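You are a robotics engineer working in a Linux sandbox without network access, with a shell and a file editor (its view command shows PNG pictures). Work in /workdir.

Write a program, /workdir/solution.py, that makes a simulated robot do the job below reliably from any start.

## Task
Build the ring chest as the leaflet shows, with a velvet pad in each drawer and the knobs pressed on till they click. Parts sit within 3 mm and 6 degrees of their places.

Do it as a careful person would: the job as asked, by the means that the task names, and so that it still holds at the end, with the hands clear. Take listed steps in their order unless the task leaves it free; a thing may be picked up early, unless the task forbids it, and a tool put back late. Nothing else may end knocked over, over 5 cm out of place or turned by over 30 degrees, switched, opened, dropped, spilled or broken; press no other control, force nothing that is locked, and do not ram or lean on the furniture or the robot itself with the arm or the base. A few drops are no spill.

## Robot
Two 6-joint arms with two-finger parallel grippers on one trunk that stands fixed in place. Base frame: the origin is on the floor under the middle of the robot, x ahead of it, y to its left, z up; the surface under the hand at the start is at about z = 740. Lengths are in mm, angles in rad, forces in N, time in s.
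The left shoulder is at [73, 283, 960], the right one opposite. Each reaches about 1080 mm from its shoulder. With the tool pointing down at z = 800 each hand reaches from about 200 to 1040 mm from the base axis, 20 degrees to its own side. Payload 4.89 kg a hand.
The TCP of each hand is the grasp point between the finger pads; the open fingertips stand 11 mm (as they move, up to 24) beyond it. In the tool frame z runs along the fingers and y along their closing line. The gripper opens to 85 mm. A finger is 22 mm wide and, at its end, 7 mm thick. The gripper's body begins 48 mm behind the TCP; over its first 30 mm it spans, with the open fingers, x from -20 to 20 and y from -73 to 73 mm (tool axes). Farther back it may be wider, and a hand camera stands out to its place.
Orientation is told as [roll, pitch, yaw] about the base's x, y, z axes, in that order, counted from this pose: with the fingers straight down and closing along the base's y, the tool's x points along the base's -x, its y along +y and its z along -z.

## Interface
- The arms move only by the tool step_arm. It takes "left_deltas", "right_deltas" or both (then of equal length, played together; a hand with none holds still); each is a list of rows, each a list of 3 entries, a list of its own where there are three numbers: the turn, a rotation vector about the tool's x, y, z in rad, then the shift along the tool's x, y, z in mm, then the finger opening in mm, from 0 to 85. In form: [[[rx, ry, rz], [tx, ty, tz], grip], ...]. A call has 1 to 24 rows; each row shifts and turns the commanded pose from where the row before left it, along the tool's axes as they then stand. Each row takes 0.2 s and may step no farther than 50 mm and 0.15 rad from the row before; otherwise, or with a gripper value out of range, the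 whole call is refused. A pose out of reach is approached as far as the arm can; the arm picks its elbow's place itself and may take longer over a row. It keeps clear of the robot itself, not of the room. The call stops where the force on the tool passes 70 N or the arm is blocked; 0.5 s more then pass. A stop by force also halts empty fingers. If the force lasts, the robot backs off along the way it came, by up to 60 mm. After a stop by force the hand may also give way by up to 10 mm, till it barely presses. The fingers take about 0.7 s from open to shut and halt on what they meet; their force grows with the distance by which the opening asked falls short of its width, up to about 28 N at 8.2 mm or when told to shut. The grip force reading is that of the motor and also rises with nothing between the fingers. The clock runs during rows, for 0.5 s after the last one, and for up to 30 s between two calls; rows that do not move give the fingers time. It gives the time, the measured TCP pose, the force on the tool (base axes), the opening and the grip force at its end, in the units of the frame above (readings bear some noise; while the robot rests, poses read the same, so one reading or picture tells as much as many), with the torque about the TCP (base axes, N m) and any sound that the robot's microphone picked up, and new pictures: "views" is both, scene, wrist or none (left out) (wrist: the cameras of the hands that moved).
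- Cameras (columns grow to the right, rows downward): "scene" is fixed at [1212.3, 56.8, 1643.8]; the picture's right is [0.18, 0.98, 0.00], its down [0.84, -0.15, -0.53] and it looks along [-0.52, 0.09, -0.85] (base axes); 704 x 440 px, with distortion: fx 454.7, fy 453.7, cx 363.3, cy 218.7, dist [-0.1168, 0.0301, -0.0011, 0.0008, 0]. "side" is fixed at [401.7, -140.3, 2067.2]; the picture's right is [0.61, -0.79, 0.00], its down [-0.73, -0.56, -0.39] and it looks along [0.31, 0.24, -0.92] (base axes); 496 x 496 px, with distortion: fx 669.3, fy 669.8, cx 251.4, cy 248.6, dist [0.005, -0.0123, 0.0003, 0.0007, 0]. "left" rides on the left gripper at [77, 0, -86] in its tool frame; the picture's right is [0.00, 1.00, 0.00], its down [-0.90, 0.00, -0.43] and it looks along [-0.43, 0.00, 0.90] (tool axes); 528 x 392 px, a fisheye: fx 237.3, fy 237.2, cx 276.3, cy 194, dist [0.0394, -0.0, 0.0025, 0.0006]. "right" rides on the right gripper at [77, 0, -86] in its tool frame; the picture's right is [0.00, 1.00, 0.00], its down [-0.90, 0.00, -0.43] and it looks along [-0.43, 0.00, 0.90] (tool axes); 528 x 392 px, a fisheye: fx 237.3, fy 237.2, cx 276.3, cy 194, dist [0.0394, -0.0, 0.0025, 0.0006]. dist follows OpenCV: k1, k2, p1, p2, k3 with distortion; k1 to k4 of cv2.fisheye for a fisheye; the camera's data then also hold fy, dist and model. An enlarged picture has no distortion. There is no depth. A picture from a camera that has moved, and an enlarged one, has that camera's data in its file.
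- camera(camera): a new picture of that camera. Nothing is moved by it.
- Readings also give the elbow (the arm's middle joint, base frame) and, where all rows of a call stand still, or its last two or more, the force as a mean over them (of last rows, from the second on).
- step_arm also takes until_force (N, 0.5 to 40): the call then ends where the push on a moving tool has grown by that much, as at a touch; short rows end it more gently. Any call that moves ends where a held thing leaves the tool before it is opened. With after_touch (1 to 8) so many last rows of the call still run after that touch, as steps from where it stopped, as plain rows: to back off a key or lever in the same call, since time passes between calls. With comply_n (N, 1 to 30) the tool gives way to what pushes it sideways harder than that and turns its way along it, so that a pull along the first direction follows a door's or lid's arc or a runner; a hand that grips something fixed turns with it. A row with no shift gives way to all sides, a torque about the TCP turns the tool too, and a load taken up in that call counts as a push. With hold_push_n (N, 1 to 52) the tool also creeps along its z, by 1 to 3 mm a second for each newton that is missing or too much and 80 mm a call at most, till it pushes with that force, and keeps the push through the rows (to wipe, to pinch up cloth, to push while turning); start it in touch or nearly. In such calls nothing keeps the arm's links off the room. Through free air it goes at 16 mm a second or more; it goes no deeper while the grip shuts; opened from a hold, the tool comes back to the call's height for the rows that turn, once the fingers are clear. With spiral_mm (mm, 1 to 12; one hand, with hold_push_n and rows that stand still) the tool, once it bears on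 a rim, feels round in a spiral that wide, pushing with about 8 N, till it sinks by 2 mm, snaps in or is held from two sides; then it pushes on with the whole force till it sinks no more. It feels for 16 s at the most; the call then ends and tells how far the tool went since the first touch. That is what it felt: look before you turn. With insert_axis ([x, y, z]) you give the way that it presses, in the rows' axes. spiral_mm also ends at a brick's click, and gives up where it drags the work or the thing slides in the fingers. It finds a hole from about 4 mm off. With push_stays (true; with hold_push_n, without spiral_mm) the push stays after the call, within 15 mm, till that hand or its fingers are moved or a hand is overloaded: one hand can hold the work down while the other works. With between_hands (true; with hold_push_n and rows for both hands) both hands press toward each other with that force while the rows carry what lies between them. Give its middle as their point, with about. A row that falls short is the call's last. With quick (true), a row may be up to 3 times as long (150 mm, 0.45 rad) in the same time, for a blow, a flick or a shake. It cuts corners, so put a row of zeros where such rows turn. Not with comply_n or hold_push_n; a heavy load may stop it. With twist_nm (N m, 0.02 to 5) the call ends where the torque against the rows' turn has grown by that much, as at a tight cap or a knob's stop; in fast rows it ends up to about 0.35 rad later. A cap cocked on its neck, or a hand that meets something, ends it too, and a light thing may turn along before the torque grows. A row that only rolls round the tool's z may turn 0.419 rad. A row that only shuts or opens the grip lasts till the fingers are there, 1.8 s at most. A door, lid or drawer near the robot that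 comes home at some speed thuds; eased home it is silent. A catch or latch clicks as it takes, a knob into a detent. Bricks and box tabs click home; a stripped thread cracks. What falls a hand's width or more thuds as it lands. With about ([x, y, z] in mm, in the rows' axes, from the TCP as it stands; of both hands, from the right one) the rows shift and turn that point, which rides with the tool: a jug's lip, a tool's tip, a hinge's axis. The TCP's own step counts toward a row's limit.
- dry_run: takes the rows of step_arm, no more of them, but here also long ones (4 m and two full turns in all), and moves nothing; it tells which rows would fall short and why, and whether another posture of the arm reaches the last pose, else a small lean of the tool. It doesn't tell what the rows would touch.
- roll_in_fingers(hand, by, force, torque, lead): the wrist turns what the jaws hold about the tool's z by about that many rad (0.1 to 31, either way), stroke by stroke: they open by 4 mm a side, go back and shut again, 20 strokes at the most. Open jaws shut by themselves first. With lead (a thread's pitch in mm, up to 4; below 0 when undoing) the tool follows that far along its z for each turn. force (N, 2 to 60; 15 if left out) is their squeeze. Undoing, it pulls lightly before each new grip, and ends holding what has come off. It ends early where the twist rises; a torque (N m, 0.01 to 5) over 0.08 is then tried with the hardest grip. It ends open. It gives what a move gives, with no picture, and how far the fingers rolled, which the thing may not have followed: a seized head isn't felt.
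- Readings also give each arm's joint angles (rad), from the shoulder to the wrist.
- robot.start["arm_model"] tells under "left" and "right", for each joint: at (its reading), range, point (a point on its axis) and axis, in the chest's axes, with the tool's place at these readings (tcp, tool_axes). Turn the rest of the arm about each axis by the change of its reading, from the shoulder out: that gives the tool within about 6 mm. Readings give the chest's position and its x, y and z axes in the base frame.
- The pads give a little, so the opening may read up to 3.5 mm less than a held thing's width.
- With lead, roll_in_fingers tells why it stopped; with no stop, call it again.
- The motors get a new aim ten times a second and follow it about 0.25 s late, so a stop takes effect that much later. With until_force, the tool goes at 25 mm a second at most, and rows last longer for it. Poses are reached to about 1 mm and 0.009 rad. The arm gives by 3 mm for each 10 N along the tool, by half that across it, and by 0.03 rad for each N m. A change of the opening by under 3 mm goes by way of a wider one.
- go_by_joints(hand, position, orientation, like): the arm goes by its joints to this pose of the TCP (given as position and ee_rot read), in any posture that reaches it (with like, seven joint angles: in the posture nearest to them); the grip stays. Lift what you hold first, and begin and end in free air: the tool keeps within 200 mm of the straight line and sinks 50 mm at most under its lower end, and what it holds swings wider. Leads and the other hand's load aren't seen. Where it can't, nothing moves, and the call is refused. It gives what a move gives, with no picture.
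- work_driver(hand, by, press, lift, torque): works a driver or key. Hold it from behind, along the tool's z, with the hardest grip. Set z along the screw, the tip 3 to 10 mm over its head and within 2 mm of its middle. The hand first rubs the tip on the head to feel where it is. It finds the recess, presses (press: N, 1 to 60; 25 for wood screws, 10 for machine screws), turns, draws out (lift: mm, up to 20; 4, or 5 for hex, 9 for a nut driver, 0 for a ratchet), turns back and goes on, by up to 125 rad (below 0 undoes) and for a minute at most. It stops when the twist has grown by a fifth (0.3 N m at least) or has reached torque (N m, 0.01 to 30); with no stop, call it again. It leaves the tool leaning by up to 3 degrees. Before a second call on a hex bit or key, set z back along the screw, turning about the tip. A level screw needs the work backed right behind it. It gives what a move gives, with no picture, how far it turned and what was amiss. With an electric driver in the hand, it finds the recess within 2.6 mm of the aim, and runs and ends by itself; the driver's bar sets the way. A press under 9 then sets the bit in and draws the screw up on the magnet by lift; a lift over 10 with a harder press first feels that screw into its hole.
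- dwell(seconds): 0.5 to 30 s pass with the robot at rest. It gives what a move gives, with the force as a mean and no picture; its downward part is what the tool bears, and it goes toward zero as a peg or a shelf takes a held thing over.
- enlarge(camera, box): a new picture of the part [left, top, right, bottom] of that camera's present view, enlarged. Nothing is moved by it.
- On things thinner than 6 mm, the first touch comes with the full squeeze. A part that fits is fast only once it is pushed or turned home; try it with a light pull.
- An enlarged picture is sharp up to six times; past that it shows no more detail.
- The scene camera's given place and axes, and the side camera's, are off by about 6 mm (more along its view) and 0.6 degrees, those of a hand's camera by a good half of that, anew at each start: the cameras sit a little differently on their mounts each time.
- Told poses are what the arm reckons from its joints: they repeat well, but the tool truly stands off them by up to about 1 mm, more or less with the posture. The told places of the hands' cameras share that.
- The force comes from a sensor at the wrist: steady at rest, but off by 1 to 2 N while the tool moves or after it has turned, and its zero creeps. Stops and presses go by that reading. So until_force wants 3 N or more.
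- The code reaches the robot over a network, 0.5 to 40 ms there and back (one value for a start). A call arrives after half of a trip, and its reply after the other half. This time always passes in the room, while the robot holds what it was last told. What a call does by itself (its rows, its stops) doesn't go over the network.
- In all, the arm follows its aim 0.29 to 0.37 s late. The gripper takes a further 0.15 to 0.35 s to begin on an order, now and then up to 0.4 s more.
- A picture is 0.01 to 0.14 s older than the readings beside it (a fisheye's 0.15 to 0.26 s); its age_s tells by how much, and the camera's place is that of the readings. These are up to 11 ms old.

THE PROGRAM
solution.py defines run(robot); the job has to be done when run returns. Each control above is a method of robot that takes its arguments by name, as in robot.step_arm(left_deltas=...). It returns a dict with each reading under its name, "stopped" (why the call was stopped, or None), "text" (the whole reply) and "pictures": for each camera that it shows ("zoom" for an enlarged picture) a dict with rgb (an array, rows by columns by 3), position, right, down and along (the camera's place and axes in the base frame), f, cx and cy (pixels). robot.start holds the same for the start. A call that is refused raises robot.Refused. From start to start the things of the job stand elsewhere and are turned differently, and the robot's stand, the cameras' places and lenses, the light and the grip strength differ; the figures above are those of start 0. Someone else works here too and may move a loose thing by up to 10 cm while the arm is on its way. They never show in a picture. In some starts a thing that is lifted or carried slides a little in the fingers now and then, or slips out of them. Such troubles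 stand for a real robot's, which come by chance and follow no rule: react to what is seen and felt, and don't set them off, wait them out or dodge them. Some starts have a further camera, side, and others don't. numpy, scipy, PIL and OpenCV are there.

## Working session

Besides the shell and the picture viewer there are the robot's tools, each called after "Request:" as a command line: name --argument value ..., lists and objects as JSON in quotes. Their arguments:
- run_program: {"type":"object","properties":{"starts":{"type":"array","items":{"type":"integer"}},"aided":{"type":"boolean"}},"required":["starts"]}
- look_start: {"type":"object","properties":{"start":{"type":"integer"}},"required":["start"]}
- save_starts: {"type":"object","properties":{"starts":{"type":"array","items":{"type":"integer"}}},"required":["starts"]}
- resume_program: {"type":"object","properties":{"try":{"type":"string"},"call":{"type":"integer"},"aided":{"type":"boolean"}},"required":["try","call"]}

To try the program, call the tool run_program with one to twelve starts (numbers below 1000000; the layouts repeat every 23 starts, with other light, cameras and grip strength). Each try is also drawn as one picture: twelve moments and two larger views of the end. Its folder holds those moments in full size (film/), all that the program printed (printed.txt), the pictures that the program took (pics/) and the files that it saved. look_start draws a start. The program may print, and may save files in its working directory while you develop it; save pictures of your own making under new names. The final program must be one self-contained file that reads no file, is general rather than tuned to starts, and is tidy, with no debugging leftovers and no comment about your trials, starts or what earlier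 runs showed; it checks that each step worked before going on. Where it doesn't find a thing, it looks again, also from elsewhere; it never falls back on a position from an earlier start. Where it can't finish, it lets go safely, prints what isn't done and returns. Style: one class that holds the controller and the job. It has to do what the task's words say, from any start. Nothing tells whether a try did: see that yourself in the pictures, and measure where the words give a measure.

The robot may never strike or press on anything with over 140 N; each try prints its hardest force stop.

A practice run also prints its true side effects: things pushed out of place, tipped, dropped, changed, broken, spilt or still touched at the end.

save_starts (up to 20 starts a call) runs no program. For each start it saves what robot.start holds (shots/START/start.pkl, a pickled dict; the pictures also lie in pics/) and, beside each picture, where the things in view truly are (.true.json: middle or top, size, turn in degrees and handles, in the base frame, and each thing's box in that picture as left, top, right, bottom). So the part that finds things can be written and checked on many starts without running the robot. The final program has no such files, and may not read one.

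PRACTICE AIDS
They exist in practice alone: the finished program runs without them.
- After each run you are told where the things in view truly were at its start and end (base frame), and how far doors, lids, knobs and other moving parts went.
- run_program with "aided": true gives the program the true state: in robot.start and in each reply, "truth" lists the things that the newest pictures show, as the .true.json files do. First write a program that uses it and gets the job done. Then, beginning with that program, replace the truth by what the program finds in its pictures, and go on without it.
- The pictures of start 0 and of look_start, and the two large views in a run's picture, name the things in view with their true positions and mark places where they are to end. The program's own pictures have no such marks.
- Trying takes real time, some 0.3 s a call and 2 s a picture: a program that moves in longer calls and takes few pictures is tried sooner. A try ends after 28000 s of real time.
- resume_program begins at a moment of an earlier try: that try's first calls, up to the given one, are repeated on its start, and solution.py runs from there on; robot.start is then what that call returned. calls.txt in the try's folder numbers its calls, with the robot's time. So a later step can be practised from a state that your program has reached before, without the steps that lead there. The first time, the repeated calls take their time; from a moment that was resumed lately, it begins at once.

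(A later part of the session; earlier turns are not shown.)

```bash
cd /workdir; sed -n 520,1010p src/main.py
```

```text
        for site in sites[np.argsort(cost)]:
            if self.supposing("case", site, lambda: self.is_workable(15)):
                if all(self.supposing("case", near, within_reach) == most for near in NEARBY @ site):
                    yield site
                else:
                    worse.append(site)
        yield from worse

    def look_at_front(self):
        self.leave_case()
        self.park(OTHER[self.worker])
        case = self.parts["case"]
        self.travel(self.worker, case @ FRONT_VIEW, 85)
        view = self.look(self.worker, self.bulk("case"), case @ block(-85, 0, -30, 30, 6, 36)[None])
        self.locate("case", view, UPRIGHT)
        return view

    # ------------------------------------------------------------------ handling

    @staticmethod
    def kind(name):
        return "drawer" if name in SLOTS else name.split()[0]

    def part(self, name):
        if name not in self.parts:
            raise RuntimeError(f"the {name} part isn't to be seen")
        return self.parts[name]

    def loose(self, kind, pose):
        """The loose parts of a kind, the nearest to this pose first."""
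        names = [name for name in self.parts if self.kind(name) == kind]
        if not names:
            raise RuntimeError(f"no loose {kind} is to be seen")
        return sorted(names, key=lambda name: norm(self.parts[name][:3, 3] - pose[:3, 3]))

    def width(self, name, grip):
        return WIDTHS[self.kind(name)][int(abs(grip[1, 1]) > 0.7)]

    def can_take(self, hand, name, pose, grip):
        grasp = pose @ grip
        poses = np.concatenate([grasp @ frame(z=[0, 20, 45, HOVER]), frame(z=[15]) @ grasp])
        return self.is_clear(hand, poses, self.width(name, grip) + 11, skip=[name])

    def takers(self, name, grips=None, suits=lambda hand, grip: True):
        """Yields each hand, pose of the part and grip by which it can be taken."""
        kind, pose = self.kind(name), self.part(name)
        poses = pose @ frame(heading=SYMMETRY[kind] if abs(pose[2, 2]) > 0.5 else [0])
        if grips is None and self.has_fallen(name):
            grips = [grip_from(*way[:2]) for way in self.rightings(name)]
        for grip, hand in itertools.product(grips or GRIPS[kind], SIDES):
            if suits(hand, grip):
                strain = self.arm(hand, poses @ grip)[0]
                for turned in poses[np.argsort(strain)[:(strain < 1).sum()]]:
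                    if self.can_take(hand, name, turned, grip):
                        yield hand, turned, grip

    def rightings(self, name):
        return [way for way in RIGHTING if abs(way[0][2, 2] - self.parts[name][2, 2]) < 0.5]

    def has_fallen(self, name):
        return self.parts[name][2, 2] < 0.5

    def fetch(self, names, grips, suits):
        """Picks up one of these parts in a way that suits, making that possible first."""
        def ways(*wishes):
            return ((name, *way) for name in names for way in self.takers(name, *wishes))

        for _ in range(3):
            self.make_way(lambda: any(ways()))
            self.make_way(lambda: any(ways(grips, suits)), names)
            name, hand, pose, grip = next(ways(grips, suits))
            if self.pick(hand, name, pose, grip):
                return hand
        raise RuntimeError(f"the {name} keeps falling over")

    def supposing(self, name, pose, question):
        """Answers the question as if the part stood at this pose."""
        real, self.parts[name] = self.parts[name], pose
        answer = question()
        self.parts[name] = real
        return answer

    def make_way(self, is_good, names=()):
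        """Moves parts until is_good() holds: one of these, or one that is in the way."""
        for _ in range(7):
            if is_good():
                return
            blockers = [name for name in list(self.parts)
                        if name not in names and self.supposing(name, AWAY, is_good)]
            if not any(self.shift(name, is_good)
                       for name in sorted([*names, *blockers], key=lambda name: name == "case")):
                break
        raise RuntimeError("there is no room for the next move")

    def shift(self, name, is_good):
        """Moves the part to the nearest place where is_good() holds. Tells whether it tried."""
        if self.has_fallen(name):
            return self.right_knob(name)
        ways = {}
        for hand, pose, grip in self.takers(name):
            ways.setdefault((hand, grip.tobytes()), (hand, pose, grip))
        ways = list(ways.values())
        if not ways:
            return False
        for spot in self.case_sites() if name == "case" else self.resting_places(name, ways[0][1]):
            way = next((way for way in ways if self.can_take(way[0], name, spot, way[2])), None)
            if way and all(self.supposing(name, near, is_good) for near in NEARBY @ spot):
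                hand, pose, grip = way
                if self.pick(hand, name, pose, grip):
                    self.put_down(hand, spot)
                    self.park(OTHER[self.worker])
                return True
        return False

    def right_knob(self, name):
        """Brings a fallen knob a step nearer to standing. Tells whether it tried."""
        for rest, tips, next_rest, next_tips in self.rightings(name):
            leave = grip_from(next_rest, next_tips)
            onward = grip_from(*RIGHTING[0][:2]) if next_rest is LYING else leave
            for hand, pose, grip in self.takers(name, [grip_from(rest, tips)]):
                for spot in self.resting_places(name, pose):
                    if all(self.can_take(hand, name, spot @ next_rest, each) for each in (leave, onward)):
                        if self.pick(hand, name, pose, grip):
                            self.held[hand] = name, inv(leave)
                            self.put_down(hand, spot @ next_rest)
                            self.park(OTHER[self.worker])
                        return True
        return False

    def resting_places(self, name, pose):
        """Yields upright poses on the free table, the nearest to this pose first."""
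        spots, others = self.spots(30), self.others(name)
        if "case" in self.parts:
            others = np.concatenate([others, self.parts["case"] @ FORECOURT[None]])
        for x, y in spots[np.argsort(norm(spots - pose[:2, 3], axis=1))]:
            for turn in (0, 45, -45, 90, -90, 135, -135, 180):
                spot = frame(x, y, self.level[self.worker], heading_of(pose) + turn)
                if gaps(spot @ BULK[self.kind(name)], others).min() >= 20:
                    yield spot

    def pick(self, hand, name, pose, grip):
        """Takes the part and lifts it a little, unless it turns out to rest in another way."""
        width = self.width(name, grip)
        self.park(OTHER[hand])
        self.parts[name] = pose
        self.travel(hand, pose @ grip @ frame(z=HOVER), width + 11)
        if self.kind(name) == "knob":
            found = self.locate_knob(name, self.look(hand, swell(self.bulk(name), 8)))
        else:
            found = self.locate(name, self.look(hand, self.bulk(name)))
        if norm(turn_of(inv(pose) @ found)) > 0.35:
            return False
        self.move(hand, [found @ grip @ frame(z=25)], rest=0)
        if self.move(hand, [found @ grip], pace=5, until_force=8)["stopped"]:
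            self.move(hand, [found @ grip @ frame(z=HOVER)])
            raise RuntimeError(f"the fingers met something on their way to the {name}")
        self.grip(hand, width - SQUEEZE[self.kind(name)])
        if not self.feels(hand, width):
            self.grip(hand, width + 11)
            self.move(hand, [self.aim[hand] @ frame(z=HOVER)])
            raise RuntimeError(f"the fingers didn't close on the {name}")
        self.held[hand], self.origin[hand] = (name, inv(grip)), found
        del self.parts[name]
        self.insist(self.move(hand, [frame(z=8) @ self.aim[hand]], pace=4))
        return True

    def feels(self, hand, width):
        """Whether the fingers have halted on something of this width."""
        least = max(width - 3.5, self.opening[hand] + 1.5)
        return least < self.gape(hand) < width + 2

    def put_down(self, hand, pose):
        name = self.held[hand][0]
        self.travel(hand, self.carrying(hand, frame(z=8) @ pose))
        self.move(hand, [self.carrying(hand, frame(z=-1) @ pose)], pace=2, until_force=4)
        self.release(hand, self.width(*self.held[hand]) + 11)
        self.parts[name] = pose
        self.move(hand, [self.aim[hand] @ frame(z=HOVER)])

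    def release(self, hand, opening):
        del self.held[hand]
        self.grip(hand, opening)

    def carrying(self, hand, pose):
        """The hand's pose that brings what it holds to this pose."""
        return pose @ inv(self.held[hand][1])

    def check_held(self, hand, view=None):
        """Measures how the part really sits in the fingers. Gives how far it has slid."""
        view = view or self.look(hand, self.load(hand))
        name, seat = self.held[hand]
        kind, before = self.kind(name), view["pose"] @ seat
        if kind == "knob":
            guesses, freedom, reach = before @ frame([0, -3, 3, -6, 6]), IN_HAND * [1, 0.2, 1, 1, 1, 1], 3
        else:
            guesses, freedom, reach = frame(z=[0, -5]) @ before, IN_HAND, 7
        pose, match = self.fit(kind, guesses, view, freedom, reach, pivot=view["pose"])
        if match < 0.4:
            raise RuntimeError(f"the {name} isn't seen in the fingers")
        self.held[hand] = name, inv(view["pose"]) @ pose
        return norm(apply(pose, SOLIDS[kind][0]) - apply(before, SOLIDS[kind][0]), axis=1).max()

    def withdraw(self):
        """Sets down whatever is held and takes both hands away."""
        self.leave_case()
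        for hand in sorted(SIDES, key=lambda hand: (hand in self.held, hand == self.worker)):
            try:
                if hand in self.held:
                    self.put_down(hand, self.origin[hand])
                self.park(hand)
            except (RuntimeError, self.robot.Refused) as trouble:
                print("Trouble:", trouble)
                self.escape(hand)

    def escape(self, hand):
        """Lowers a load till it rests, lets it go, and draws the hand back along its fingers."""
        if hand in self.held:
            fall = underside(self.load(hand)).min() - self.level[hand]
            with contextlib.suppress(RuntimeError):
                self.move(hand, [frame(z=-fall - 2) @ self.aim[hand]], pace=4, until_force=4)
                self.release(hand, self.width(*self.held[hand]) + 11)
        back = self.aim[hand] @ frame(z=50)
        high = frame(z=max(950 - back[2, 3], 0)) @ back
        self.move(hand, [back, high, frame(650 - high[0, 3]) @ high], pace=5, until_force=10)
        self.aim[hand] = self.pose(hand)

    # ------------------------------------------------------------------ moving

    def pose(self, hand):
        pose = np.eye(4)
        pose[:3, :3] = Rotation.from_euler("xyz", self.reading[hand + "_ee_rot"]).as_matrix()
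        pose[:3, 3] = self.reading[hand + "_position"]
        return pose

    def gape(self, hand):
        return self.reading[hand + "_gripper_width"]

    def bearing(self, hand, point):
        """The heading from the arm's base to the point."""
        reach = point - self.base[hand]
        return np.degrees(np.arctan2(reach[1], reach[0]))

    def between(self, hand, start, end, pace, turn=7.0):
        """Poses on the straight way from start to end, turning the way the wrist allows."""
        ends = np.array([coordinates(start), coordinates(end)])
        azimuth = np.array([self.bearing(hand, place) for place in ends[:, :3]]) + 10 * SIDES[hand]
        ends[:, 3] = azimuth + (ends[:, 3] - azimuth + 180) % 360 - 180
        change = ends[1] - ends[0]
        count = int(max(norm(change[:3]) / pace, norm(change[3:]) / turn)) + 1
        return frame(*np.linspace(ends[0], ends[1], count + 1)[1:].T)

    def path(self, hand, corners, pace):
        """Poses from corner to corner, pace mm apart at the most."""
        legs = [self.between(hand, a, b, pace) for a, b in zip(corners, corners[1:])]
        return np.concatenate([corners[:1], *legs])

    def move(self, hand, corners, pace=30.0, rest=2, **options):
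        """Moves straight from corner to corner, by pace mm a row. Gives the last reply."""
        poses = list(self.path(hand, [self.aim[hand], *corners], pace))
        poses = poses[1:] + poses[-1:] * rest
        for first in range(0, len(poses), 24):
            chain = np.array([self.aim[hand]] + poses[first:first + 24]) @ TOOL
            rows = [[turn_of(step).tolist(), step[:3, 3].tolist(), self.opening[hand]]
                    for step in inv(chain[:-1]) @ chain[1:]]
            reply = self.robot.step_arm(**{hand + "_deltas": rows}, **options)
            self.reading.update(reply)
            start, self.aim[hand] = self.aim[hand], chain[-1] @ TOOL
            if reply["stopped"]:
                way = unit((self.aim[hand] - start)[:3, 3])
                reached = frame(*way * (way @ (self.pose(hand) - start)[:3, 3])) @ start
                self.aim[hand] = reached if "row's line" in reply["stopped"] else self.pose(hand)
                break
        if hand in self.held and not self.feels(hand, self.width(*self.held[hand])):
            raise RuntimeError(f"the {self.held.pop(hand)[0]} slipped out of the fingers")
        return reply

    def grip(self, hand, opening):
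        self.opening[hand] = float(opening)
        self.move(hand, [], rest=1)

    @staticmethod
    def insist(reply):
        if reply["stopped"]:
            raise RuntimeError(f"a move was stopped: {reply['stopped']}")

    def align(self, hand, goal, back, tolerance):
        """Brings the held part to the goal, and again if it has slid in the fingers meanwhile."""
        for _ in range(4):
            self.settle(hand, goal, back, tolerance)
            if self.check_held(hand) < 0.4 + tolerance:
                return

    def settle(self, hand, goal, back, tolerance):
        """Closes in on the goal. Each try comes the same way from back, as the joints stick."""
        aim = self.carrying(hand, goal)
        corners = apply(BULK[self.kind(self.held[hand][0])][0], CUBE)
        for tries in range(9):
            lead = frame(*back) @ aim
            swing = lead @ frame(0, 2.5, 0, 0.8, 0.8, -0.8)
            self.insist(self.move(hand, [swing, swing, lead, lead, aim], pace=5, rest=4))
            pose = self.pose(hand) @ self.held[hand][1]
            aside = np.cross(apply(goal, corners) - apply(pose, corners), unit(np.array(back)))
            if norm(aside, axis=1).max() < tolerance + 0.04 * tries:
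                return
            error = inv(pose) @ goal
            aim = goal @ twist(0.7 * np.r_[turn_of(error), error[:3, 3]]) @ inv(goal) @ aim

    def park(self, hand):
        home = frame(600, 540 * SIDES[hand], 1030)
        if norm(self.aim[hand][:3, 3] - home[:3, 3]) > 10:
            self.travel(hand, home, 85)

    def travel(self, hand, goal, opening=None):
        """Sets the fingers, and goes to the goal by the first way that is clear."""
        def spare(poses):
            from_ends = norm(poses[:, None, :3, 3] - [start[:3, 3], goal[:3, 3]], axis=2).min(1)
            room = self.clearance(hand, poses, self.gape(hand), travelling=True)
            return room - np.clip(from_ends / 5, 2.5, margin)

        self.come_free(hand, opening or self.gape(hand))
        if opening and opening != self.opening[hand]:
            self.grip(hand, opening)
        start = self.aim[hand]
        for margin in (12, 4):
            for corners in self.routes(hand, start, goal, spare):
                if spare(self.path(hand, [start, *corners], 10)[1:]).min() >= 0:
                    self.follow(hand, corners)
                    return
        raise RuntimeError(f"there is no clear way for the {hand} hand")

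    def come_free(self, hand, opening):
        """Lifts the hand out of a tight place, till its fingers have room to go to this opening."""
        poses = frame(z=np.arange(0, 130, 5)) @ self.aim[hand]
        room = [self.clearance(hand, poses, width, travelling=True) for width in (self.gape(hand), opening)]
        first = np.argmax(np.min(room, 0) >= 2.5)
        if first:
            self.insist(self.move(hand, [poses[first]], pace=5, until_force=8))

    def follow(self, hand, corners):
        """Goes along the corners. What the arm was told drifts, so that is reckoned anew."""
        goal = corners[-1]
        for way in (corners, [goal]):
            self.insist(self.move(hand, way, pace=20 if hand in self.held else 40, rest=3))
            error = inv(goal) @ self.pose(hand)
            if norm(error[:3, 3]) < 3:
                self.aim[hand] = goal @ twist([*turn_of(error) / 4, *error[:3, 3] / 2])
                return
            self.aim[hand] = self.pose(hand)
        raise RuntimeError(f"the {hand} hand fell short of its goal")

    def routes(self, hand, start, goal, spare):
        """Yields ways as lists of corners, the best first. The hand halts at a repeated one."""
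        if hand not in self.held or norm(goal[:2, 3] - start[:2, 3]) < 40:
            yield [goal]
        if hand in self.held:
            yield from self.low_route(hand, start, goal, spare)
        for rise, pull in itertools.product((20, 32, 60, 100, 150, 210, 280), (0, 70, 150)):
            height = min(start[2, 3], goal[2, 3]) + rise
            corners = []
            for pose in (start, goal):
                inward = unit(self.base[hand][:2] - pose[:2, 3])
                corners += [frame(*pull * inward, max(height - pose[2, 3], 0)) @ pose] * 2
            yield corners + [goal]
        if hand not in self.held:
            yield [*self.way_out(hand, start, spare), *self.way_out(hand, goal, spare)[::-1], goal]

    def way_out(self, hand, pose, spare):
        """Corners from this pose, by a step aside, to an upright pose high over the table's front."""
        for step in itertools.product((0, -80, 80), (0, -80, 80), (60, 20, 130)):
            aside = frame(*step) @ pose
            corners = [aside, aside, frame(650, aside[1, 3], 1000, heading_of(pose))]
            if spare(self.path(hand, [pose, *corners], 10)[1:]).min() >= 0:
                return corners
        return []

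    def low_route(self, hand, start, goal, spare):
        """Yields a way on which a load would not fall far, nor off the table, if there is one.

        It goes from node to node of a grid, and is turned at one of them. spare(poses) tells
        how much more room there is than is needed.
        """
        turns = np.array([start, *self.between(hand, start, goal, np.inf, 30)])
        loads = self.load(hand, turns[:, None])
        places = np.c_[loads[:, 0, :2, 3], underside(loads).min(1) - self.level[hand]]
        ends = places[[0, -1]]
        spots = np.vstack([ends[:, :2], self.spots(20, 25)])
        nodes = np.vstack([ends, [(*spot, z) for z in CARRY_HEIGHTS for spot in spots]])
        poses = frame(*np.moveaxis(nodes - places[:, None], 2, 0)) @ turns[:, None]
        room = np.array([spare(each) for each in poses])
        risk = 1 + nodes[:, 2] / 12 + 3 * (self.inland(nodes) < 70) + np.maximum(8 - room, 0) / 4
        risk[room < 0] = np.inf
        links = KDTree(nodes).sparse_distance_matrix(KDTree(nodes), 46, output_type="coo_matrix")
        for _ in range(40):
            stops = self.cheapest(links, risk)
            if not stops:
                return
            hops = [(a, b) for a, b in zip(stops, stops[1:])
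                    if spare(self.between(hand, poses[a], poses[b], 10)).min() < 0]
            if not hops:
                yield [poses[stop] for stop in stops]
                return
            for hop in hops:
                risk[min(hop, key=lambda stop: (stop[1] < len(ends), room[stop]))] = np.inf

    @staticmethod
    def cheapest(links, risk):
        """The least risky way from node 0 in the first turn to node 1 in the last: (turn, node)s."""
        cost, trees = 50 * risk.max(0), []
        for end, rate in enumerate(risk[[0, -1]]):
            graph = links.copy()
            graph.data = (links.data + 1) * (rate[links.row] + rate[links.col]) / 2
            costs, tree = dijkstra(graph, indices=end, return_predecessors=True)
            cost += costs
            trees.append(tree)
        if np.isinf(cost.min()):
            return []
        stops = [(turn, cost.argmin()) for turn in range(len(risk))]
        for tree in trees[::-1]:
            while tree[stops[-1][1]] >= 0:
                stops.append((stops[-1][0], tree[stops[-1][1]]))
            stops.reverse()
        return stops

    # ------------------------------------------------------------------ room

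    def arm(self, hand, poses, stretch=806.0):
        """For each pose of the hand: the arm's strain (1 at a limit), and its links' blocks."""
        side, base, up = SIDES[hand], self.base[hand], poses[:, :3, 2]
        wrist = poses[:, :3, 3] + 242.1 * up
        reach = (wrist - base)[:, :2]
        azimuth = (np.arctan2(reach[:, 1], reach[:, 0])
                   + np.arcsin(side * 134 / np.maximum(norm(reach, axis=1), 134)))
        across = np.stack([-np.sin(azimuth), np.cos(azimuth), 0 * azimuth], 1)
        link = unit(np.cross(across, up))
        knuckle = wrist - 100 * link
        cuff = knuckle + side * 134 * across
        span = norm(cuff - base, axis=1, keepdims=True)
        along = np.minimum((425 ** 2 - 392.2 ** 2 + span ** 2) / (2 * span), 425)
        way = (cuff - base) / span
        elbow = base + along * way + np.sqrt(425 ** 2 - along ** 2) * np.cross(way, across)
        spin = np.arccos(np.clip((link * poses[:, :3, 0]).sum(1), -1, 1))
        strain = np.max([span[:, 0] / stretch, spin / 2.85, abs((across * up).sum(1)) / 0.85], 0)
        links = []
        for a, b, side_way in ((elbow, cuff, across), (cuff, knuckle, link),
                               (knuckle, wrist, across), (wrist, wrist - 90 * up, link)):
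            axis = unit(b - a)
            columns = [(b - a) / 2 + 52 * axis, 42 * side_way, 42 * np.cross(axis, side_way), (a + b) / 2]
            box = np.tile(np.eye(4), (len(poses), 1, 1))
            box[:, :3] = np.stack(columns, 2)
            links.append(box)
        return strain, np.stack(links, 1)

    @staticmethod
    def gripper(opening):
        """The gripper's blocks; the last is its camera."""
        half = opening / 2
        tip = -np.interp(opening, [18, 40, 58, 70, 85], [24, 22.6, 19.2, 16, 11])
        palm = max(66, half + 32)
        blocks = []
        for s in (-1, 1):
            blocks += [block(-11, 11, s * half, s * (half + 7), tip, tip + 38),
                       block(-8, 8, s * half, s * (half + 13.5), tip + 6, tip + 43),
                       block(-20, 20, s * half, s * (half + 32), tip + 45, 55)]
        return np.array(blocks + [block(-20, 20, -palm, palm, 55, 100), block(28, 57, -18, 18, 83, 122),
                                  block(-102, -36, -15, 15, 82, 128)])

    def body(self, hand, poses, opening):
        return np.concatenate([poses[:, None] @ self.gripper(opening), self.arm(hand, poses)[1]], 1)

    def bulk(self, name):
        """The blocks of a part where it stands; the case's take in its studs and knobs."""
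        blocks = [BULK[self.kind(name)]]
        if name == "case":
            blocks += [SLOTS[colour] @ BULK["drawer"][1:] for colour in self.shelved]
            blocks += [SLOTS[colour] @ KNOB_SEAT @ BULK["knob"] for colour in self.knobbed]
        return self.parts[name] @ np.concatenate(blocks)

    def load(self, hand, poses=None):
        """The blocks of what the hand holds, where it is or at these poses."""
        name, seat = self.held[hand]
        return (self.pose(hand) if poses is None else poses) @ seat @ BULK[self.kind(name)]

    def others(self, *skip):
        """The blocks of everything on the table but these parts."""
        return np.concatenate([self.leaflet] + [self.bulk(name) for name in self.parts if name not in skip])

    def clearance(self, hand, poses, opening, skip=(), stretch=806.0, travelling=False):
        """For each pose of the hand, the room around it in mm: below 0 if it can't be there.

        Height over the table counts threefold, as that is known best. When travelling, the
        hand's load and the other arm count too.
```

```bash
cd /workdir; sed -n 1010,1500p src/main.py
```

```text
        hand's load and the other arm count too.
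        """
        reached = self.arm(hand, poses, stretch)[0] < 1
        room = np.full(len(poses), -1.0)
        if reached.any():
            blocks, things = self.body(hand, poses[reached], opening), self.others(*skip)
            if travelling:
                arm = swell(self.body(OTHER[hand], self.aim[OTHER[hand]][None], 30), 4)
                things = np.concatenate([things, arm])
                if hand in self.held:
                    blocks = np.concatenate([blocks, self.load(hand, poses[reached, None])], 1)
            free = gaps(blocks, things).reshape(len(blocks), -1)
            room[reached] = np.minimum(free, 3 * (underside(blocks) - self.level[hand])).min(1)
        return room

    def is_clear(self, hand, poses, opening, margin=MARGIN, **options):
        return self.clearance(hand, poses, opening, **options).min() >= margin

    def inland(self, points):
        """How far the points lie inside the rim of the table that was seen."""
        return -(points[:, :2] @ self.table[:, :2].T + self.table[:, 2]).max(1)

    def spots(self, spacing, border=55):
        grid = lattice(500, 1050, -600, 600, spacing)[..., :2].reshape(-1, 2)
        return grid[self.inland(grid) > border]

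    # ------------------------------------------------------------------ seeing

    def look(self, hand, *blocks):
        """An enlarged picture of these blocks, or a wide one of the table."""
        pose = self.pose(hand)
        box = [141, 8, 411, 291]
        if blocks:
            lens = self.robot.start["pictures"][hand]
            corners = apply(swell(np.concatenate(blocks), 7), CUBE).reshape(-1, 3)
            rays = apply(inv(pose @ self.mount[hand]), corners)
            flat = rays[:, :2] / rays[:, 2:]
            window = np.array([[x, y] for x in (flat[:, 0].min(), flat[:, 0].max())
                               for y in (flat[:, 1].min(), flat[:, 1].max())])
            angle = np.arctan(norm(window, axis=1, keepdims=True))
            pixels = unit(window) * angle * (1 + 0.04 * angle ** 2) * lens["f"] + [lens["cx"], lens["cy"]]
            pixels = np.clip(pixels, 0, lens["rgb"].shape[1::-1])
            box = [*np.floor(pixels.min(0)), *np.ceil(pixels.max(0))]
        picture = self.robot.enlarge(camera=hand, box=[int(edge) for edge in box])["pictures"]["zoom"]
        screens = swell(pose @ self.gripper(self.gape(hand))[:-1], 1)
        smooth = cv2.GaussianBlur(np.float32(picture["rgb"] * self.gain[hand]), (0, 0), 0.8)
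        return dict(picture, hand=hand, pose=pose, screens=screens, smooth=smooth)

    def camera(self, view):
        return view["pose"] @ self.mount[view["hand"]]

    def project(self, view, points):
        rays = apply(inv(self.camera(view)), np.reshape(points, (-1, 3)))
        pixels = view["f"] * rays[:, :2] / np.maximum(rays[:, 2:], 1) + [view["cx"], view["cy"]]
        return pixels.reshape(np.shape(points)[:-1] + (2,))

    def sample(self, view, image, points, outside=0.0):
        """The image's values where these points are seen."""
        column, row = np.moveaxis(self.project(view, points).round().astype(int), -1, 0)
        inside = (column >= 0) & (column < image.shape[1]) & (row >= 0) & (row < image.shape[0])
        return np.where(inside, image[row * inside, column * inside], outside)

    def paint(self, view, corners, value):
        outline = self.project(view, corners).clip(-1e4, 1e4).round().astype(np.int32)
        cv2.fillConvexPoly(view["open"], cv2.convexHull(outline), value)

    def cover(self, view, blocks):
        """Marks the pixels of these blocks as explained."""
        for corners in apply(blocks, CUBE):
            self.paint(view, corners, 0)

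    def survey(self):
        """Finds the table, the leaflet and every loose part; looks from more places for any missing."""
        views = []
        for stands in ({"left": [(790, 190, 8), (790, 430, 8)], "right": [(790, -40, 8), (790, -280, 8)]},
                       {"left": [(680, 120, 0), (850, 300, 0), (780, 560, 0)],
                        "right": [(680, -60, 0), (850, -180, 0), (780, -480, 0)]}):
            for hand in SIDES:
                self.park(OTHER[hand])
                for x, y, tilt in stands[hand]:
                    self.travel(hand, frame(x, y, 1030 if tilt else 990, tilt=tilt), 85)
                    views.append(self.look(hand))
            if self.interpret(views):
                break
        self.lined &= self.filled

    def interpret(self, views):
        """Finds the parts in these views, and tells whether all are there."""
        for view in views:
            hand = view["hand"]
            ground = lattice(680, 1000, -150, 150, 10) + [0, view["pose"][1, 3], self.level[hand]]
            self.tint[hand] = [np.nanmedian(self.sample(view, channel, ground, np.nan))
                               for channel in cv2.split(view["smooth"])]
            self.classify(view)
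        self.find_table(views)
        self.find_leaflet(views)
        self.parts = {}
        self.filled = set(self.shelved)
        missing = self.find_parts(views, "case", 1)
        for colour in SLOTS:
            if colour not in self.shelved:
                missing += self.find_parts(views, colour, 1)
        missing += self.find_parts(views, "pad", len(SLOTS) - len(self.filled))
        missing += self.find_parts(views, "knob", len(SLOTS) - len(self.knobbed))
        return not missing

    def classify(self, view):
        """Sorts the pixels by their colour against the table's."""
        shade = np.log((view["smooth"] + 4) / np.add(self.tint[view["hand"]], 4))
        red, blue, light = shade[..., 0] - shade[..., 1], shade[..., 2] - shade[..., 1], shade.mean(2)
        cream = (red - blue > 0.07) & (blue < -0.04) & (blue > -0.3) & (red < 0.16) & (light > -0.9)
        view["light"] = light
        view["colours"] = colours = {
            "case": (blue > 0.18) & (blue - red > 0.25),
            "green": (red < -0.11) & (blue < 0.06),
            "cream": cv2.dilate(cv2.erode(np.uint8(cream), np.ones((3, 3))), np.ones((7, 7))) > 0,
            "pink": (red > 0.15) & (blue > -0.07),
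            "pad": (light < -0.6) & (abs(red) < 0.15) & (abs(blue - 0.05) < 0.15),
            "knob": (blue < -0.25) & (red > -0.05)}
        view["solid"] = np.any([*colours.values(), light < -0.7], 0)

    def find_table(self, views):
        grid = lattice(450, 1100, -700, 700, 10)
        bare = np.any([self.sample(view, ~view["solid"], grid + [0, 0, self.level[view["hand"]]])
                       for view in views[:4]], 0).astype(np.uint8)
        _, labels, sizes, _ = cv2.connectedComponentsWithStats(cv2.erode(bare, np.ones((2, 2))))
        cells = grid[labels == 1 + sizes[1:, cv2.CC_STAT_AREA].argmax()]
        hull = ConvexHull(cells[:, :2])
        self.table = hull.equations
        for view in views:
            view["open"] = np.zeros(view["light"].shape, np.uint8)
            rim = cells[hull.vertices] + [0, 0, self.level[view["hand"]]]
            self.paint(view, np.vstack([rim, rim + [0, 0, 10]]), 1)
            self.cover(view, view["screens"][:-1])

    def find_leaflet(self, views):
        """Finds the leaflet by its foot: a long straight step from the table to white paper."""
        grid = lattice(900, 1250, -700, 700, 3)[:, ::3]
        best = 0.3, None
        for heading in range(-30, 31):
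            turned = frame(1075, 0, 0, heading) @ frame(-1075)
            step = 0
            for view in views:
                light = np.where(view["solid"], np.nan, view["light"])
                seen = self.sample(view, light, apply(turned, grid) + [0, 0, self.level[view["hand"]]], np.nan)
                step = np.fmax(step, np.clip((seen[3:] - seen[:-3] - 0.08) / 0.15, 0, 1))
            score = cv2.blur(step, (47, 1), borderType=cv2.BORDER_CONSTANT)
            if score.max() > best[0]:
                x, y, _ = grid[np.unravel_index(score.argmax(), score.shape)]
                best = score.max(), turned @ frame(x, y, min(self.level.values()))
        if best[1] is not None:
            self.leaflet = best[1] @ frame(tilt=-30) @ block(-5, 150, -235, 235, -10, 330)[None]
        for view in views:
            self.cover(view, self.leaflet)

    def find_parts(self, views, colour, count):
        """Finds the parts of one colour, the plainest first. Gives how many are missing."""
        kind = self.kind(colour)
        headings = {"case": range(0, 180, 6), "knob": [0]}.get(kind, range(-90, 90, 6))
        for number in range(count):
            finds = [(*find, view) for view in views
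                     for find in self.silhouettes(view, colour, frame(heading=headings))]
            score, pose, view = max(finds, key=lambda find: find[0], default=(0, None, None))
            if score < 0.45:
                return count - number
            name = f"{kind} {number}" if kind in ("pad", "knob") else colour
            self.parts[name] = self.oriented(kind, pose, view)
            self.scores[name] = score
            if kind == "drawer":
                floor = apply(self.parts[name], lattice(-25, 26, -10, 11, 5) + [0, 0, 20])
                if self.sample(view, view["colours"]["pad"], floor).mean() > 0.5:
                    self.filled.add(colour)
            for view in views:
                self.cover(view, swell(self.bulk(name), 8 if kind == "knob" else 4))
        return 0

    def silhouettes(self, view, colour, rests):
        """Yields, for each patch of the colour, the best score and pose of the part's silhouette.

        The rests are the poses to try, for a part at the origin.
        """
        solids = SOLIDS[self.kind(colour)]
        middle = np.vstack(solids).mean(0)
        own = view["colours"][colour] & (view["open"] > 0)
        mixed = colour == "case" or colour in SLOTS
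        evidence = np.where(own | (view["solid"] & mixed), 1, view["solid"] - 1.0) * view["open"]
        evidence, own = np.pad(np.float32(evidence), 300), np.pad(np.uint8(own), 300)
        within = cv2.morphologyEx(own, cv2.MORPH_CLOSE, np.ones((75, 75))) & (evidence > 0)
        _, _, patches, centres = cv2.connectedComponentsWithStats(within if mixed else own)
        for (left, top, width, height, area), centre in zip(patches[1:], centres[1:]):
            best = 0, None
            for rest in rests:
                place = self.ground(view, centre - 300, apply(rest, middle[None])[0, 2])
                pose = frame(*(place - apply(rest, middle[None])[0])) @ rest
                outlines = [self.project(view, apply(pose, corners)) + 300 for corners in solids]
                corner = np.vstack(outlines).min(0).astype(int) - 5
                size = np.vstack(outlines).max(0).astype(int) + 6 - corner
                if size.max() > 500 or not 0.1 < area / (size - 10).prod() < 3:
                    break
                shape = np.zeros(size[::-1], np.float32)
                for outline in outlines:
                    outline = outline - 0.7 * unit(outline - centre) - corner
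                    cv2.fillConvexPoly(shape, cv2.convexHull(np.int32(outline * 16)), 1, shift=4)
                low = np.maximum(np.minimum(corner, [left, top]) - size // 4, 0)
                high = np.maximum(corner + size, [left + width, top + height]) + size // 4
                fits = cv2.matchTemplate(evidence[low[1]:high[1], low[0]:high[0]], shape, cv2.TM_CCORR)
                _, total, _, at = cv2.minMaxLoc(fits)
                x, y = low + at
                rim = cv2.dilate(shape, np.ones((11, 11))) > cv2.dilate(shape, np.ones((5, 5)))
                window = own[y:y + size[1], x:x + size[0]]
                score = total / shape.sum() - 0.6 * window[rim].mean()
                score *= min(window[shape > 0].mean() / 0.2, 1)
                if score > best[0]:
                    moved = self.ground(view, centre - 300 + low + at - corner, place[2] - self.level[view["hand"]])
                    best = score, frame(*(moved - place)) @ pose
            yield best

    def ground(self, view, pixel, height):
        """The point seen at this pixel, if it is so high over the table."""
        camera = self.camera(view)
        ray = camera[:3, :3] @ [pixel[0] - view["cx"], pixel[1] - view["cy"], view["f"]]
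        return camera[:3, 3] + ray * (self.level[view["hand"]] + height - camera[2, 3]) / ray[2]

    def oriented(self, kind, pose, view):
        """Refines a rough find. The case's front is where the longer line of its label is."""
        if kind == "case":
            letters = lattice(-4, 5, 14, 24, 1).reshape(-1, 3)
            letters = np.vstack([letters, letters * [1, -1, 1]]) + [0, 0, LID_TOP]
            poses = pose @ frame(heading=[0, 90, 180, 270])
            poses = np.array([self.fit(kind, each, view, ON_TABLE, 5)[0] for each in poses])
            front, back = (self.sample(view, view["light"], apply(poses, letters + [x, 0, 0])).mean(1)
                           for x in (-10.5, 6))
            return poses[(front - back).argmax()]
        return self.fit(kind, pose, view, UNTURNED if kind == "knob" else ON_TABLE, 4)[0]

    def calibrate(self):
        """Finds how each camera really sits, and the table's height, from views round one part."""
        for hand in sorted(set(SIDES) - self.calibrated):
            self.park(OTHER[hand])
            name, stands = self.sample_part(hand)
            views = []
            for stand in stands:
                self.travel(hand, stand, 85)
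                views.append(self.look(hand, swell(self.bulk(name), 8)))
            self.solve_mount(hand, name, views)
            self.calibrated.add(hand)
            if len(self.calibrated) == len(SIDES):
                self.survey()

    def sample_part(self, hand):
        """A near part with plain edges, and four stands round it from which the hand can see it."""
        choices = []
        for name in self.parts:
            if self.kind(name) in ("pad", "drawer"):
                middle = self.parts[name][:3, 3] + [0, 0, 12]
                stands = frame(*middle, self.bearing(hand, middle)) @ ORBIT
                clear = np.nonzero(self.clearance(hand, stands, 85) >= 15)[0][:4]
                cost = norm(middle - self.base[hand]) + 100 * clear.sum() + 200 * (name == "cream")
                if len(clear) == 4:
                    choices.append((cost, name, stands[clear]))
        if not choices:
            raise RuntimeError(f"the {hand} hand has no part to look at")
        return min(choices)[1:]

    def solve_mount(self, hand, name, views):
        kind, told = self.kind(name), self.mount[hand]
        corners = np.vstack(SOLIDS[kind])[::3]
        seen = []
        for view in views:
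            pose, match = self.fit(kind, self.parts[name], view, LOOSE, 14, self.screens(name))
            if match < 0.4:
                raise RuntimeError(f"the {name} isn't where it was seen")
            rays = apply(inv(self.camera(view)) @ pose, corners)
            seen.append(rays[:, :2] / rays[:, 2:])

        def misfit(values):
            camera, part = told @ twist(values[:6]), frame(*values[6:])
            rays = apply(inv(np.array([view["pose"] for view in views]) @ camera) @ part, corners)
            return 180 * (rays[..., :2] / rays[..., 2:] - seen).ravel()

        answer = least_squares(misfit, np.r_[np.zeros(6), coordinates(self.parts[name])[:4]], x_scale="jac")
        self.rms = answer.fun.std()
        if answer.fun.std() > 0.4:
            raise RuntimeError(f"the {hand} camera's views don't agree")
        self.mount[hand], self.level[hand] = told @ twist(answer.x[:6]), answer.x[8]

    def solids(self, name):
        """The convex pieces of a part, with what has been fitted to its front."""
        pieces = list(SOLIDS[self.kind(name)])
        if name in self.knobbed:
            pieces += [apply(KNOB_SEAT, piece) for piece in SOLIDS["knob"]]
        if name == "case":
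            pieces = [piece * [1, 1, 1 - GIVE * self.hold] for piece in pieces]
            for colour in sorted(self.closed):
                pieces += [apply(lowered(colour, self.hold), piece) for piece in self.solids(colour)]
        return pieces

    def screens(self, name):
        """The blocks of everything that may hide this part."""
        blocks = [self.others(name)] + [self.load(hand) for hand in self.held]
        if self.hold:
            blocks.append(self.pose(OTHER[self.worker]) @ self.gripper(30))
        if name == "case":
            blocks.append(self.parts[name] @ block(-40, 34, -28.8, 28.8, 7, 105)[None])
            blocks += [self.parts[name] @ SLOTS[colour] @ block(-45, 0, -29, 29, 0, 30)[None]
                       for colour in self.shelved - self.closed]
        if name in self.filled:
            blocks.append(self.parts[name] @ PAD_SEAT @ BULK["pad"])
        return swell(np.concatenate(blocks), 1.5)

    def locate(self, name, view, freedom=ON_TABLE):
        """Measures a standing part's pose in a close view."""
        guess = self.parts[name].copy()
        guess[2, 3] = self.level[view["hand"]]
        guesses = guess @ frame([0, 5]) if self.hold and name == "case" else guess
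        pose, match = self.fit(name, guesses, view, freedom, 5, self.screens(name))
        if match < 0.4:
            raise RuntimeError(f"the {name} isn't where it was seen")
        self.parts[name] = pose
        return pose

    def locate_knob(self, name, view):
        """Measures a loose knob's pose, whether it stands, lies or is upside down."""
        self.classify(view)
        view["open"] = np.zeros(view["light"].shape, np.uint8)
        self.paint(view, apply(swell(self.bulk(name), 9), CUBE)[0], 1)
        self.cover(view, self.others(name))
        level = frame(heading=heading_of(self.parts[name]))
        rests = [level, level @ UPTURNED, *frame(heading=range(0, 360, 10)) @ LYING]
        score, pose = max(self.silhouettes(view, "knob", rests), key=lambda find: find[0], default=(0, None))
        if score < 0.7:
            raise RuntimeError(f"the {name} isn't where it was seen")
        freedom = UNTURNED if abs(pose[2, 2]) > 0.5 else ON_TABLE
        self.parts[name] = self.fit("knob", pose, view, freedom, 1.5, self.screens(name), frame(*pose[:3, 3]))[0]
        return self.parts[name]

    @staticmethod
    def edge_model(solids):
        """Points along the edges of convex solids, with the faces that meet there."""
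        rows, planes = [], []
        for number, corners in enumerate(solids):
            hull = ConvexHull(corners)
            planes.append(np.unique(hull.equations.round(5), axis=0))
            for face, neighbours in enumerate(hull.neighbors):
                for opposite, neighbour in enumerate(neighbours):
                    normals = hull.equations[[face, neighbour], :3]
                    a, b = corners[np.delete(hull.simplices[face], opposite)]
                    if neighbour < face or normals[0] @ normals[1] > 0.9999:
                        continue
                    if len(corners) == 24 and norm(b - a) < 2.5:
                        continue
                    count = max(1, int(norm(b - a) / 1.5))
                    rows += [(a + (b - a) * (k + 0.5) / count, unit(b - a), normals, number) for k in range(count)]
        return (*map(np.array, zip(*rows)), planes)

    def visible_edges(self, name, pose, view, screens):
        """The edges that a view shows of a part so placed: points, tangents, which are outline.

        The tangents of the outline all run the same way round the part.
        """
        solids = self.solids(name)
        key = np.vstack(solids).tobytes()
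        if key not in self.edges:
            self.edges[key] = self.edge_model(solids)
        points, tangents, normals, owners, faces = self.edges[key]
        eye = self.camera(view)[:3, 3]
        rays = unit(apply(inv(pose), eye[None]) - points)
        facing = (normals @ rays[:, :, None])[..., 0] > 0
        outline = facing[:, 0] != facing[:, 1]
        sharp = (normals[:, 0] * normals[:, 1]).sum(1) < 0.95
        keep = np.nonzero(outline | (sharp & facing[:, 0]))[0]
        for number, planes in enumerate(faces):
            slope = rays[keep] @ planes[:, :3].T + 1e-12
            distance = -(points[keep] @ planes[:, :3].T + planes[:, 3] - 0.05) / slope
            enter = np.where(slope < 0, distance, -np.inf).max(1)
            leave = np.where(slope > 0, distance, np.inf).min(1)
            keep = keep[(enter >= leave) | (leave < 0.3) | (owners[keep] == number)]
        placed = apply(pose, points[keep])
        screens = np.concatenate([view["screens"], np.reshape(screens, (-1, 4, 4))])
        shown = ~hidden(eye, placed, screens) & (placed[:, 2] > self.level[view["hand"]] + 1.2)
        pixels = self.project(view, placed)
        shown &= ((pixels > 4) & (pixels < np.array(view["rgb"].shape[1::-1]) - 5)).all(1)
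        keep = keep[shown]
        forward = (np.cross(rays[keep], normals[keep].sum(1)) * tangents[keep]).sum(1) > 0
        tangents = np.where(forward[:, None], tangents[keep], -tangents[keep])
        return placed[shown], tangents @ pose[:3, :3].T, outline[keep]

    def scan(self, name, pose, view, screens, pivot, reach):
        """Measures how steep the picture is across each edge, up to reach mm to each side.

        Also gives how far each edge moves across itself as the part moves about the pivot,
        which edges are outline, and the reach in pixels. A pad is dark, so whatever is light
        on the inner side of its edge counts against it.
        """
        points, tangents, outline = self.visible_edges(name, pose, view, screens)
        if outline.sum() < 12:
            raise LookupError
        camera = self.camera(view)
        rays = apply(inv(camera), points)
        reach = max(reach * view["f"] / norm(rays.mean(0)), 1.5)
        pixels = self.project(view, points)
        along = unit(self.project(view, points + 0.1 * tangents) - pixels)
        normals = along[:, ::-1] * [-1, 1]
        offsets = np.arange(-2 * int(1.5 * reach) - 4, 2 * int(1.5 * reach) + 5) / 2
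        places = pixels[:, None] + offsets[:, None] * normals[:, None]
        profile = np.mean([cv2.remap(view["smooth"], np.float32(places + shift * along[:, None]), None,
                                     cv2.INTER_LINEAR, borderMode=cv2.BORDER_REPLICATE)
                           for shift in range(-2, 3)], 0)
        steepness = norm(profile[:, 3:-1] - profile[:, 1:-3], axis=2)
        if self.kind(name) == "pad":
            inner = profile[:, :-4].mean(2)
            steepness[inner > 1.5 * np.median(inner[:, 0]) + 5] = -4
        push = np.c_[normals, -(normals * rays[:, :2]).sum(1) / rays[:, 2]] * view["f"] / rays[:, 2:]
        push = push @ camera[:3, :3].T @ pivot[:3, :3]
        return steepness, np.c_[np.cross(apply(inv(pivot), points), push), push], outline, reach

    def fit(self, name, guesses, view, freedom, reach, screens=(), pivot=None):
        """Fits a part's edges to a view, from up to reach mm off one of the guesses.

        The freedom is counted in the pivot's axes, or the part's own. Gives the pose and
        the share of its outline that lies on edges of the picture.
        """
        guesses, freedom = np.reshape(guesses, (-1, 4, 4)), np.array(freedom)
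        fits = []
        for guess in guesses:
            axes = guess if pivot is None else pivot
            with contextlib.suppress(LookupError):
                for motion in self.search(*self.scan(name, guess, view, screens, axes, reach), freedom):
                    for span in (0.45 * reach ** 0.5, 0.5, 0.4, 0.3, 0.3):
                        pose = axes @ twist(motion) @ inv(axes) @ guess
                        edges = self.scan(name, pose, view, screens, axes, span)
                        motion, votes, match = self.refine(*edges, freedom, motion)
                    fits.append((axes @ twist(motion) @ inv(axes) @ guess, match, votes, motion / freedom))
        most = max((len(votes) for _, _, votes, _ in fits), default=1)
        return max(fits, key=lambda fit: fit[2].sum() / most - RESTRAINT * fit[3] @ fit[3],
                   default=(guesses[0], 0.0))[:2]

    @staticmethod
    def search(steepness, slopes, outline, reach, freedom):
        """A few distinct motions that lay many edges on steps of the picture."""
        some = np.linspace(0, len(slopes) - 1, min(len(slopes), 300)).astype(int)
        response = np.clip((steepness[some] - 2) / 8, -1, 1) * (0.5 + outline[some, None])
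        slopes, middle = slopes[some], response.shape[1] // 2
        spread = np.minimum(freedom, 0.4 * reach / np.sqrt((slopes ** 2).mean(0) + 1e-9))
        dice = np.random.default_rng(0)
        best = [np.zeros(6)]
        for share in (1, 0.5, 0.25, 0.12, 0.06):
            trials = np.vstack([best, dice.choice(best, 1500) + dice.normal(size=(1500, 6)) * spread * share])
            shifts = trials @ slopes.T
            blurred = gaussian_filter1d(response, max(0.2 * share * reach, 1), axis=1)
            columns = (2 * shifts + middle).round().astype(int).clip(0, 2 * middle)
            merit = blurred[np.arange(len(slopes)), columns].mean(1)
            left = np.argsort(RESTRAINT * ((trials / freedom) ** 2).sum(1) - merit)
            best = []
            while len(left) and len(best) < 12:
                best.append(trials[left[0]])
                apart = (shifts[left, ::4] - shifts[left[0], ::4]).std(1)
                left = left[apart > max(0.12 * share * reach, 1.5)]
        return [np.zeros(6), *best[:4]]

    def refine(self, steepness, slopes, outline, reach, freedom, motion):
        """Pulls the edges onto the nearest steps. Gives the motion, each edge's vote and the match."""
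        offsets, weights = self.peaks(steepness, reach)
        prior, change = freedom ** -2.0, np.zeros(6)
        for _ in range(5):
            trust = weights / (1 + (3 * (offsets - slopes @ change) / reach) ** 2) / reach
            change = np.linalg.solve(slopes.T * trust @ slopes + np.diag(prior),
                                     slopes.T * trust @ offsets - prior * motion)
        hits = (0.6 * np.minimum(4 * weights, 1) + 0.4 * weights) * np.exp(-2 * (offsets / reach) ** 2)
        hits -= steepness[:, steepness.shape[1] // 2] < 0
        match = np.mean(((weights > 0.1) & (abs(offsets) < reach))[outline])
        return motion + change, (hits - 0.4) * (0.5 + outline), match

    @staticmethod
    def peaks(steepness, reach):
        """For each edge, the offset in pixels of the plainest step near it, and a weight."""
        before, peak, after = steepness[:, :-2], steepness[:, 1:-1], steepness[:, 2:]
        offsets = (np.arange(peak.shape[1]) - peak.shape[1] // 2) / 2
        merit = peak * ((peak > before) & (peak >= after)) * np.exp(-0.5 * (offsets / (0.6 * reach)) ** 2)
        best = np.arange(len(peak)), merit.argmax(1)
        bend = np.minimum(before[best] - 2 * peak[best] + after[best], -1e-6)
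        nudge = np.clip(0.25 * (before[best] - after[best]) / bend, -0.5, 0.5)
        return offsets[best[1]] + nudge, np.clip((peak[best] - 1.5) / 15, 0, 1) * (merit[best] > 0)


def run(robot):
    ChestBuilder(robot).run()
```

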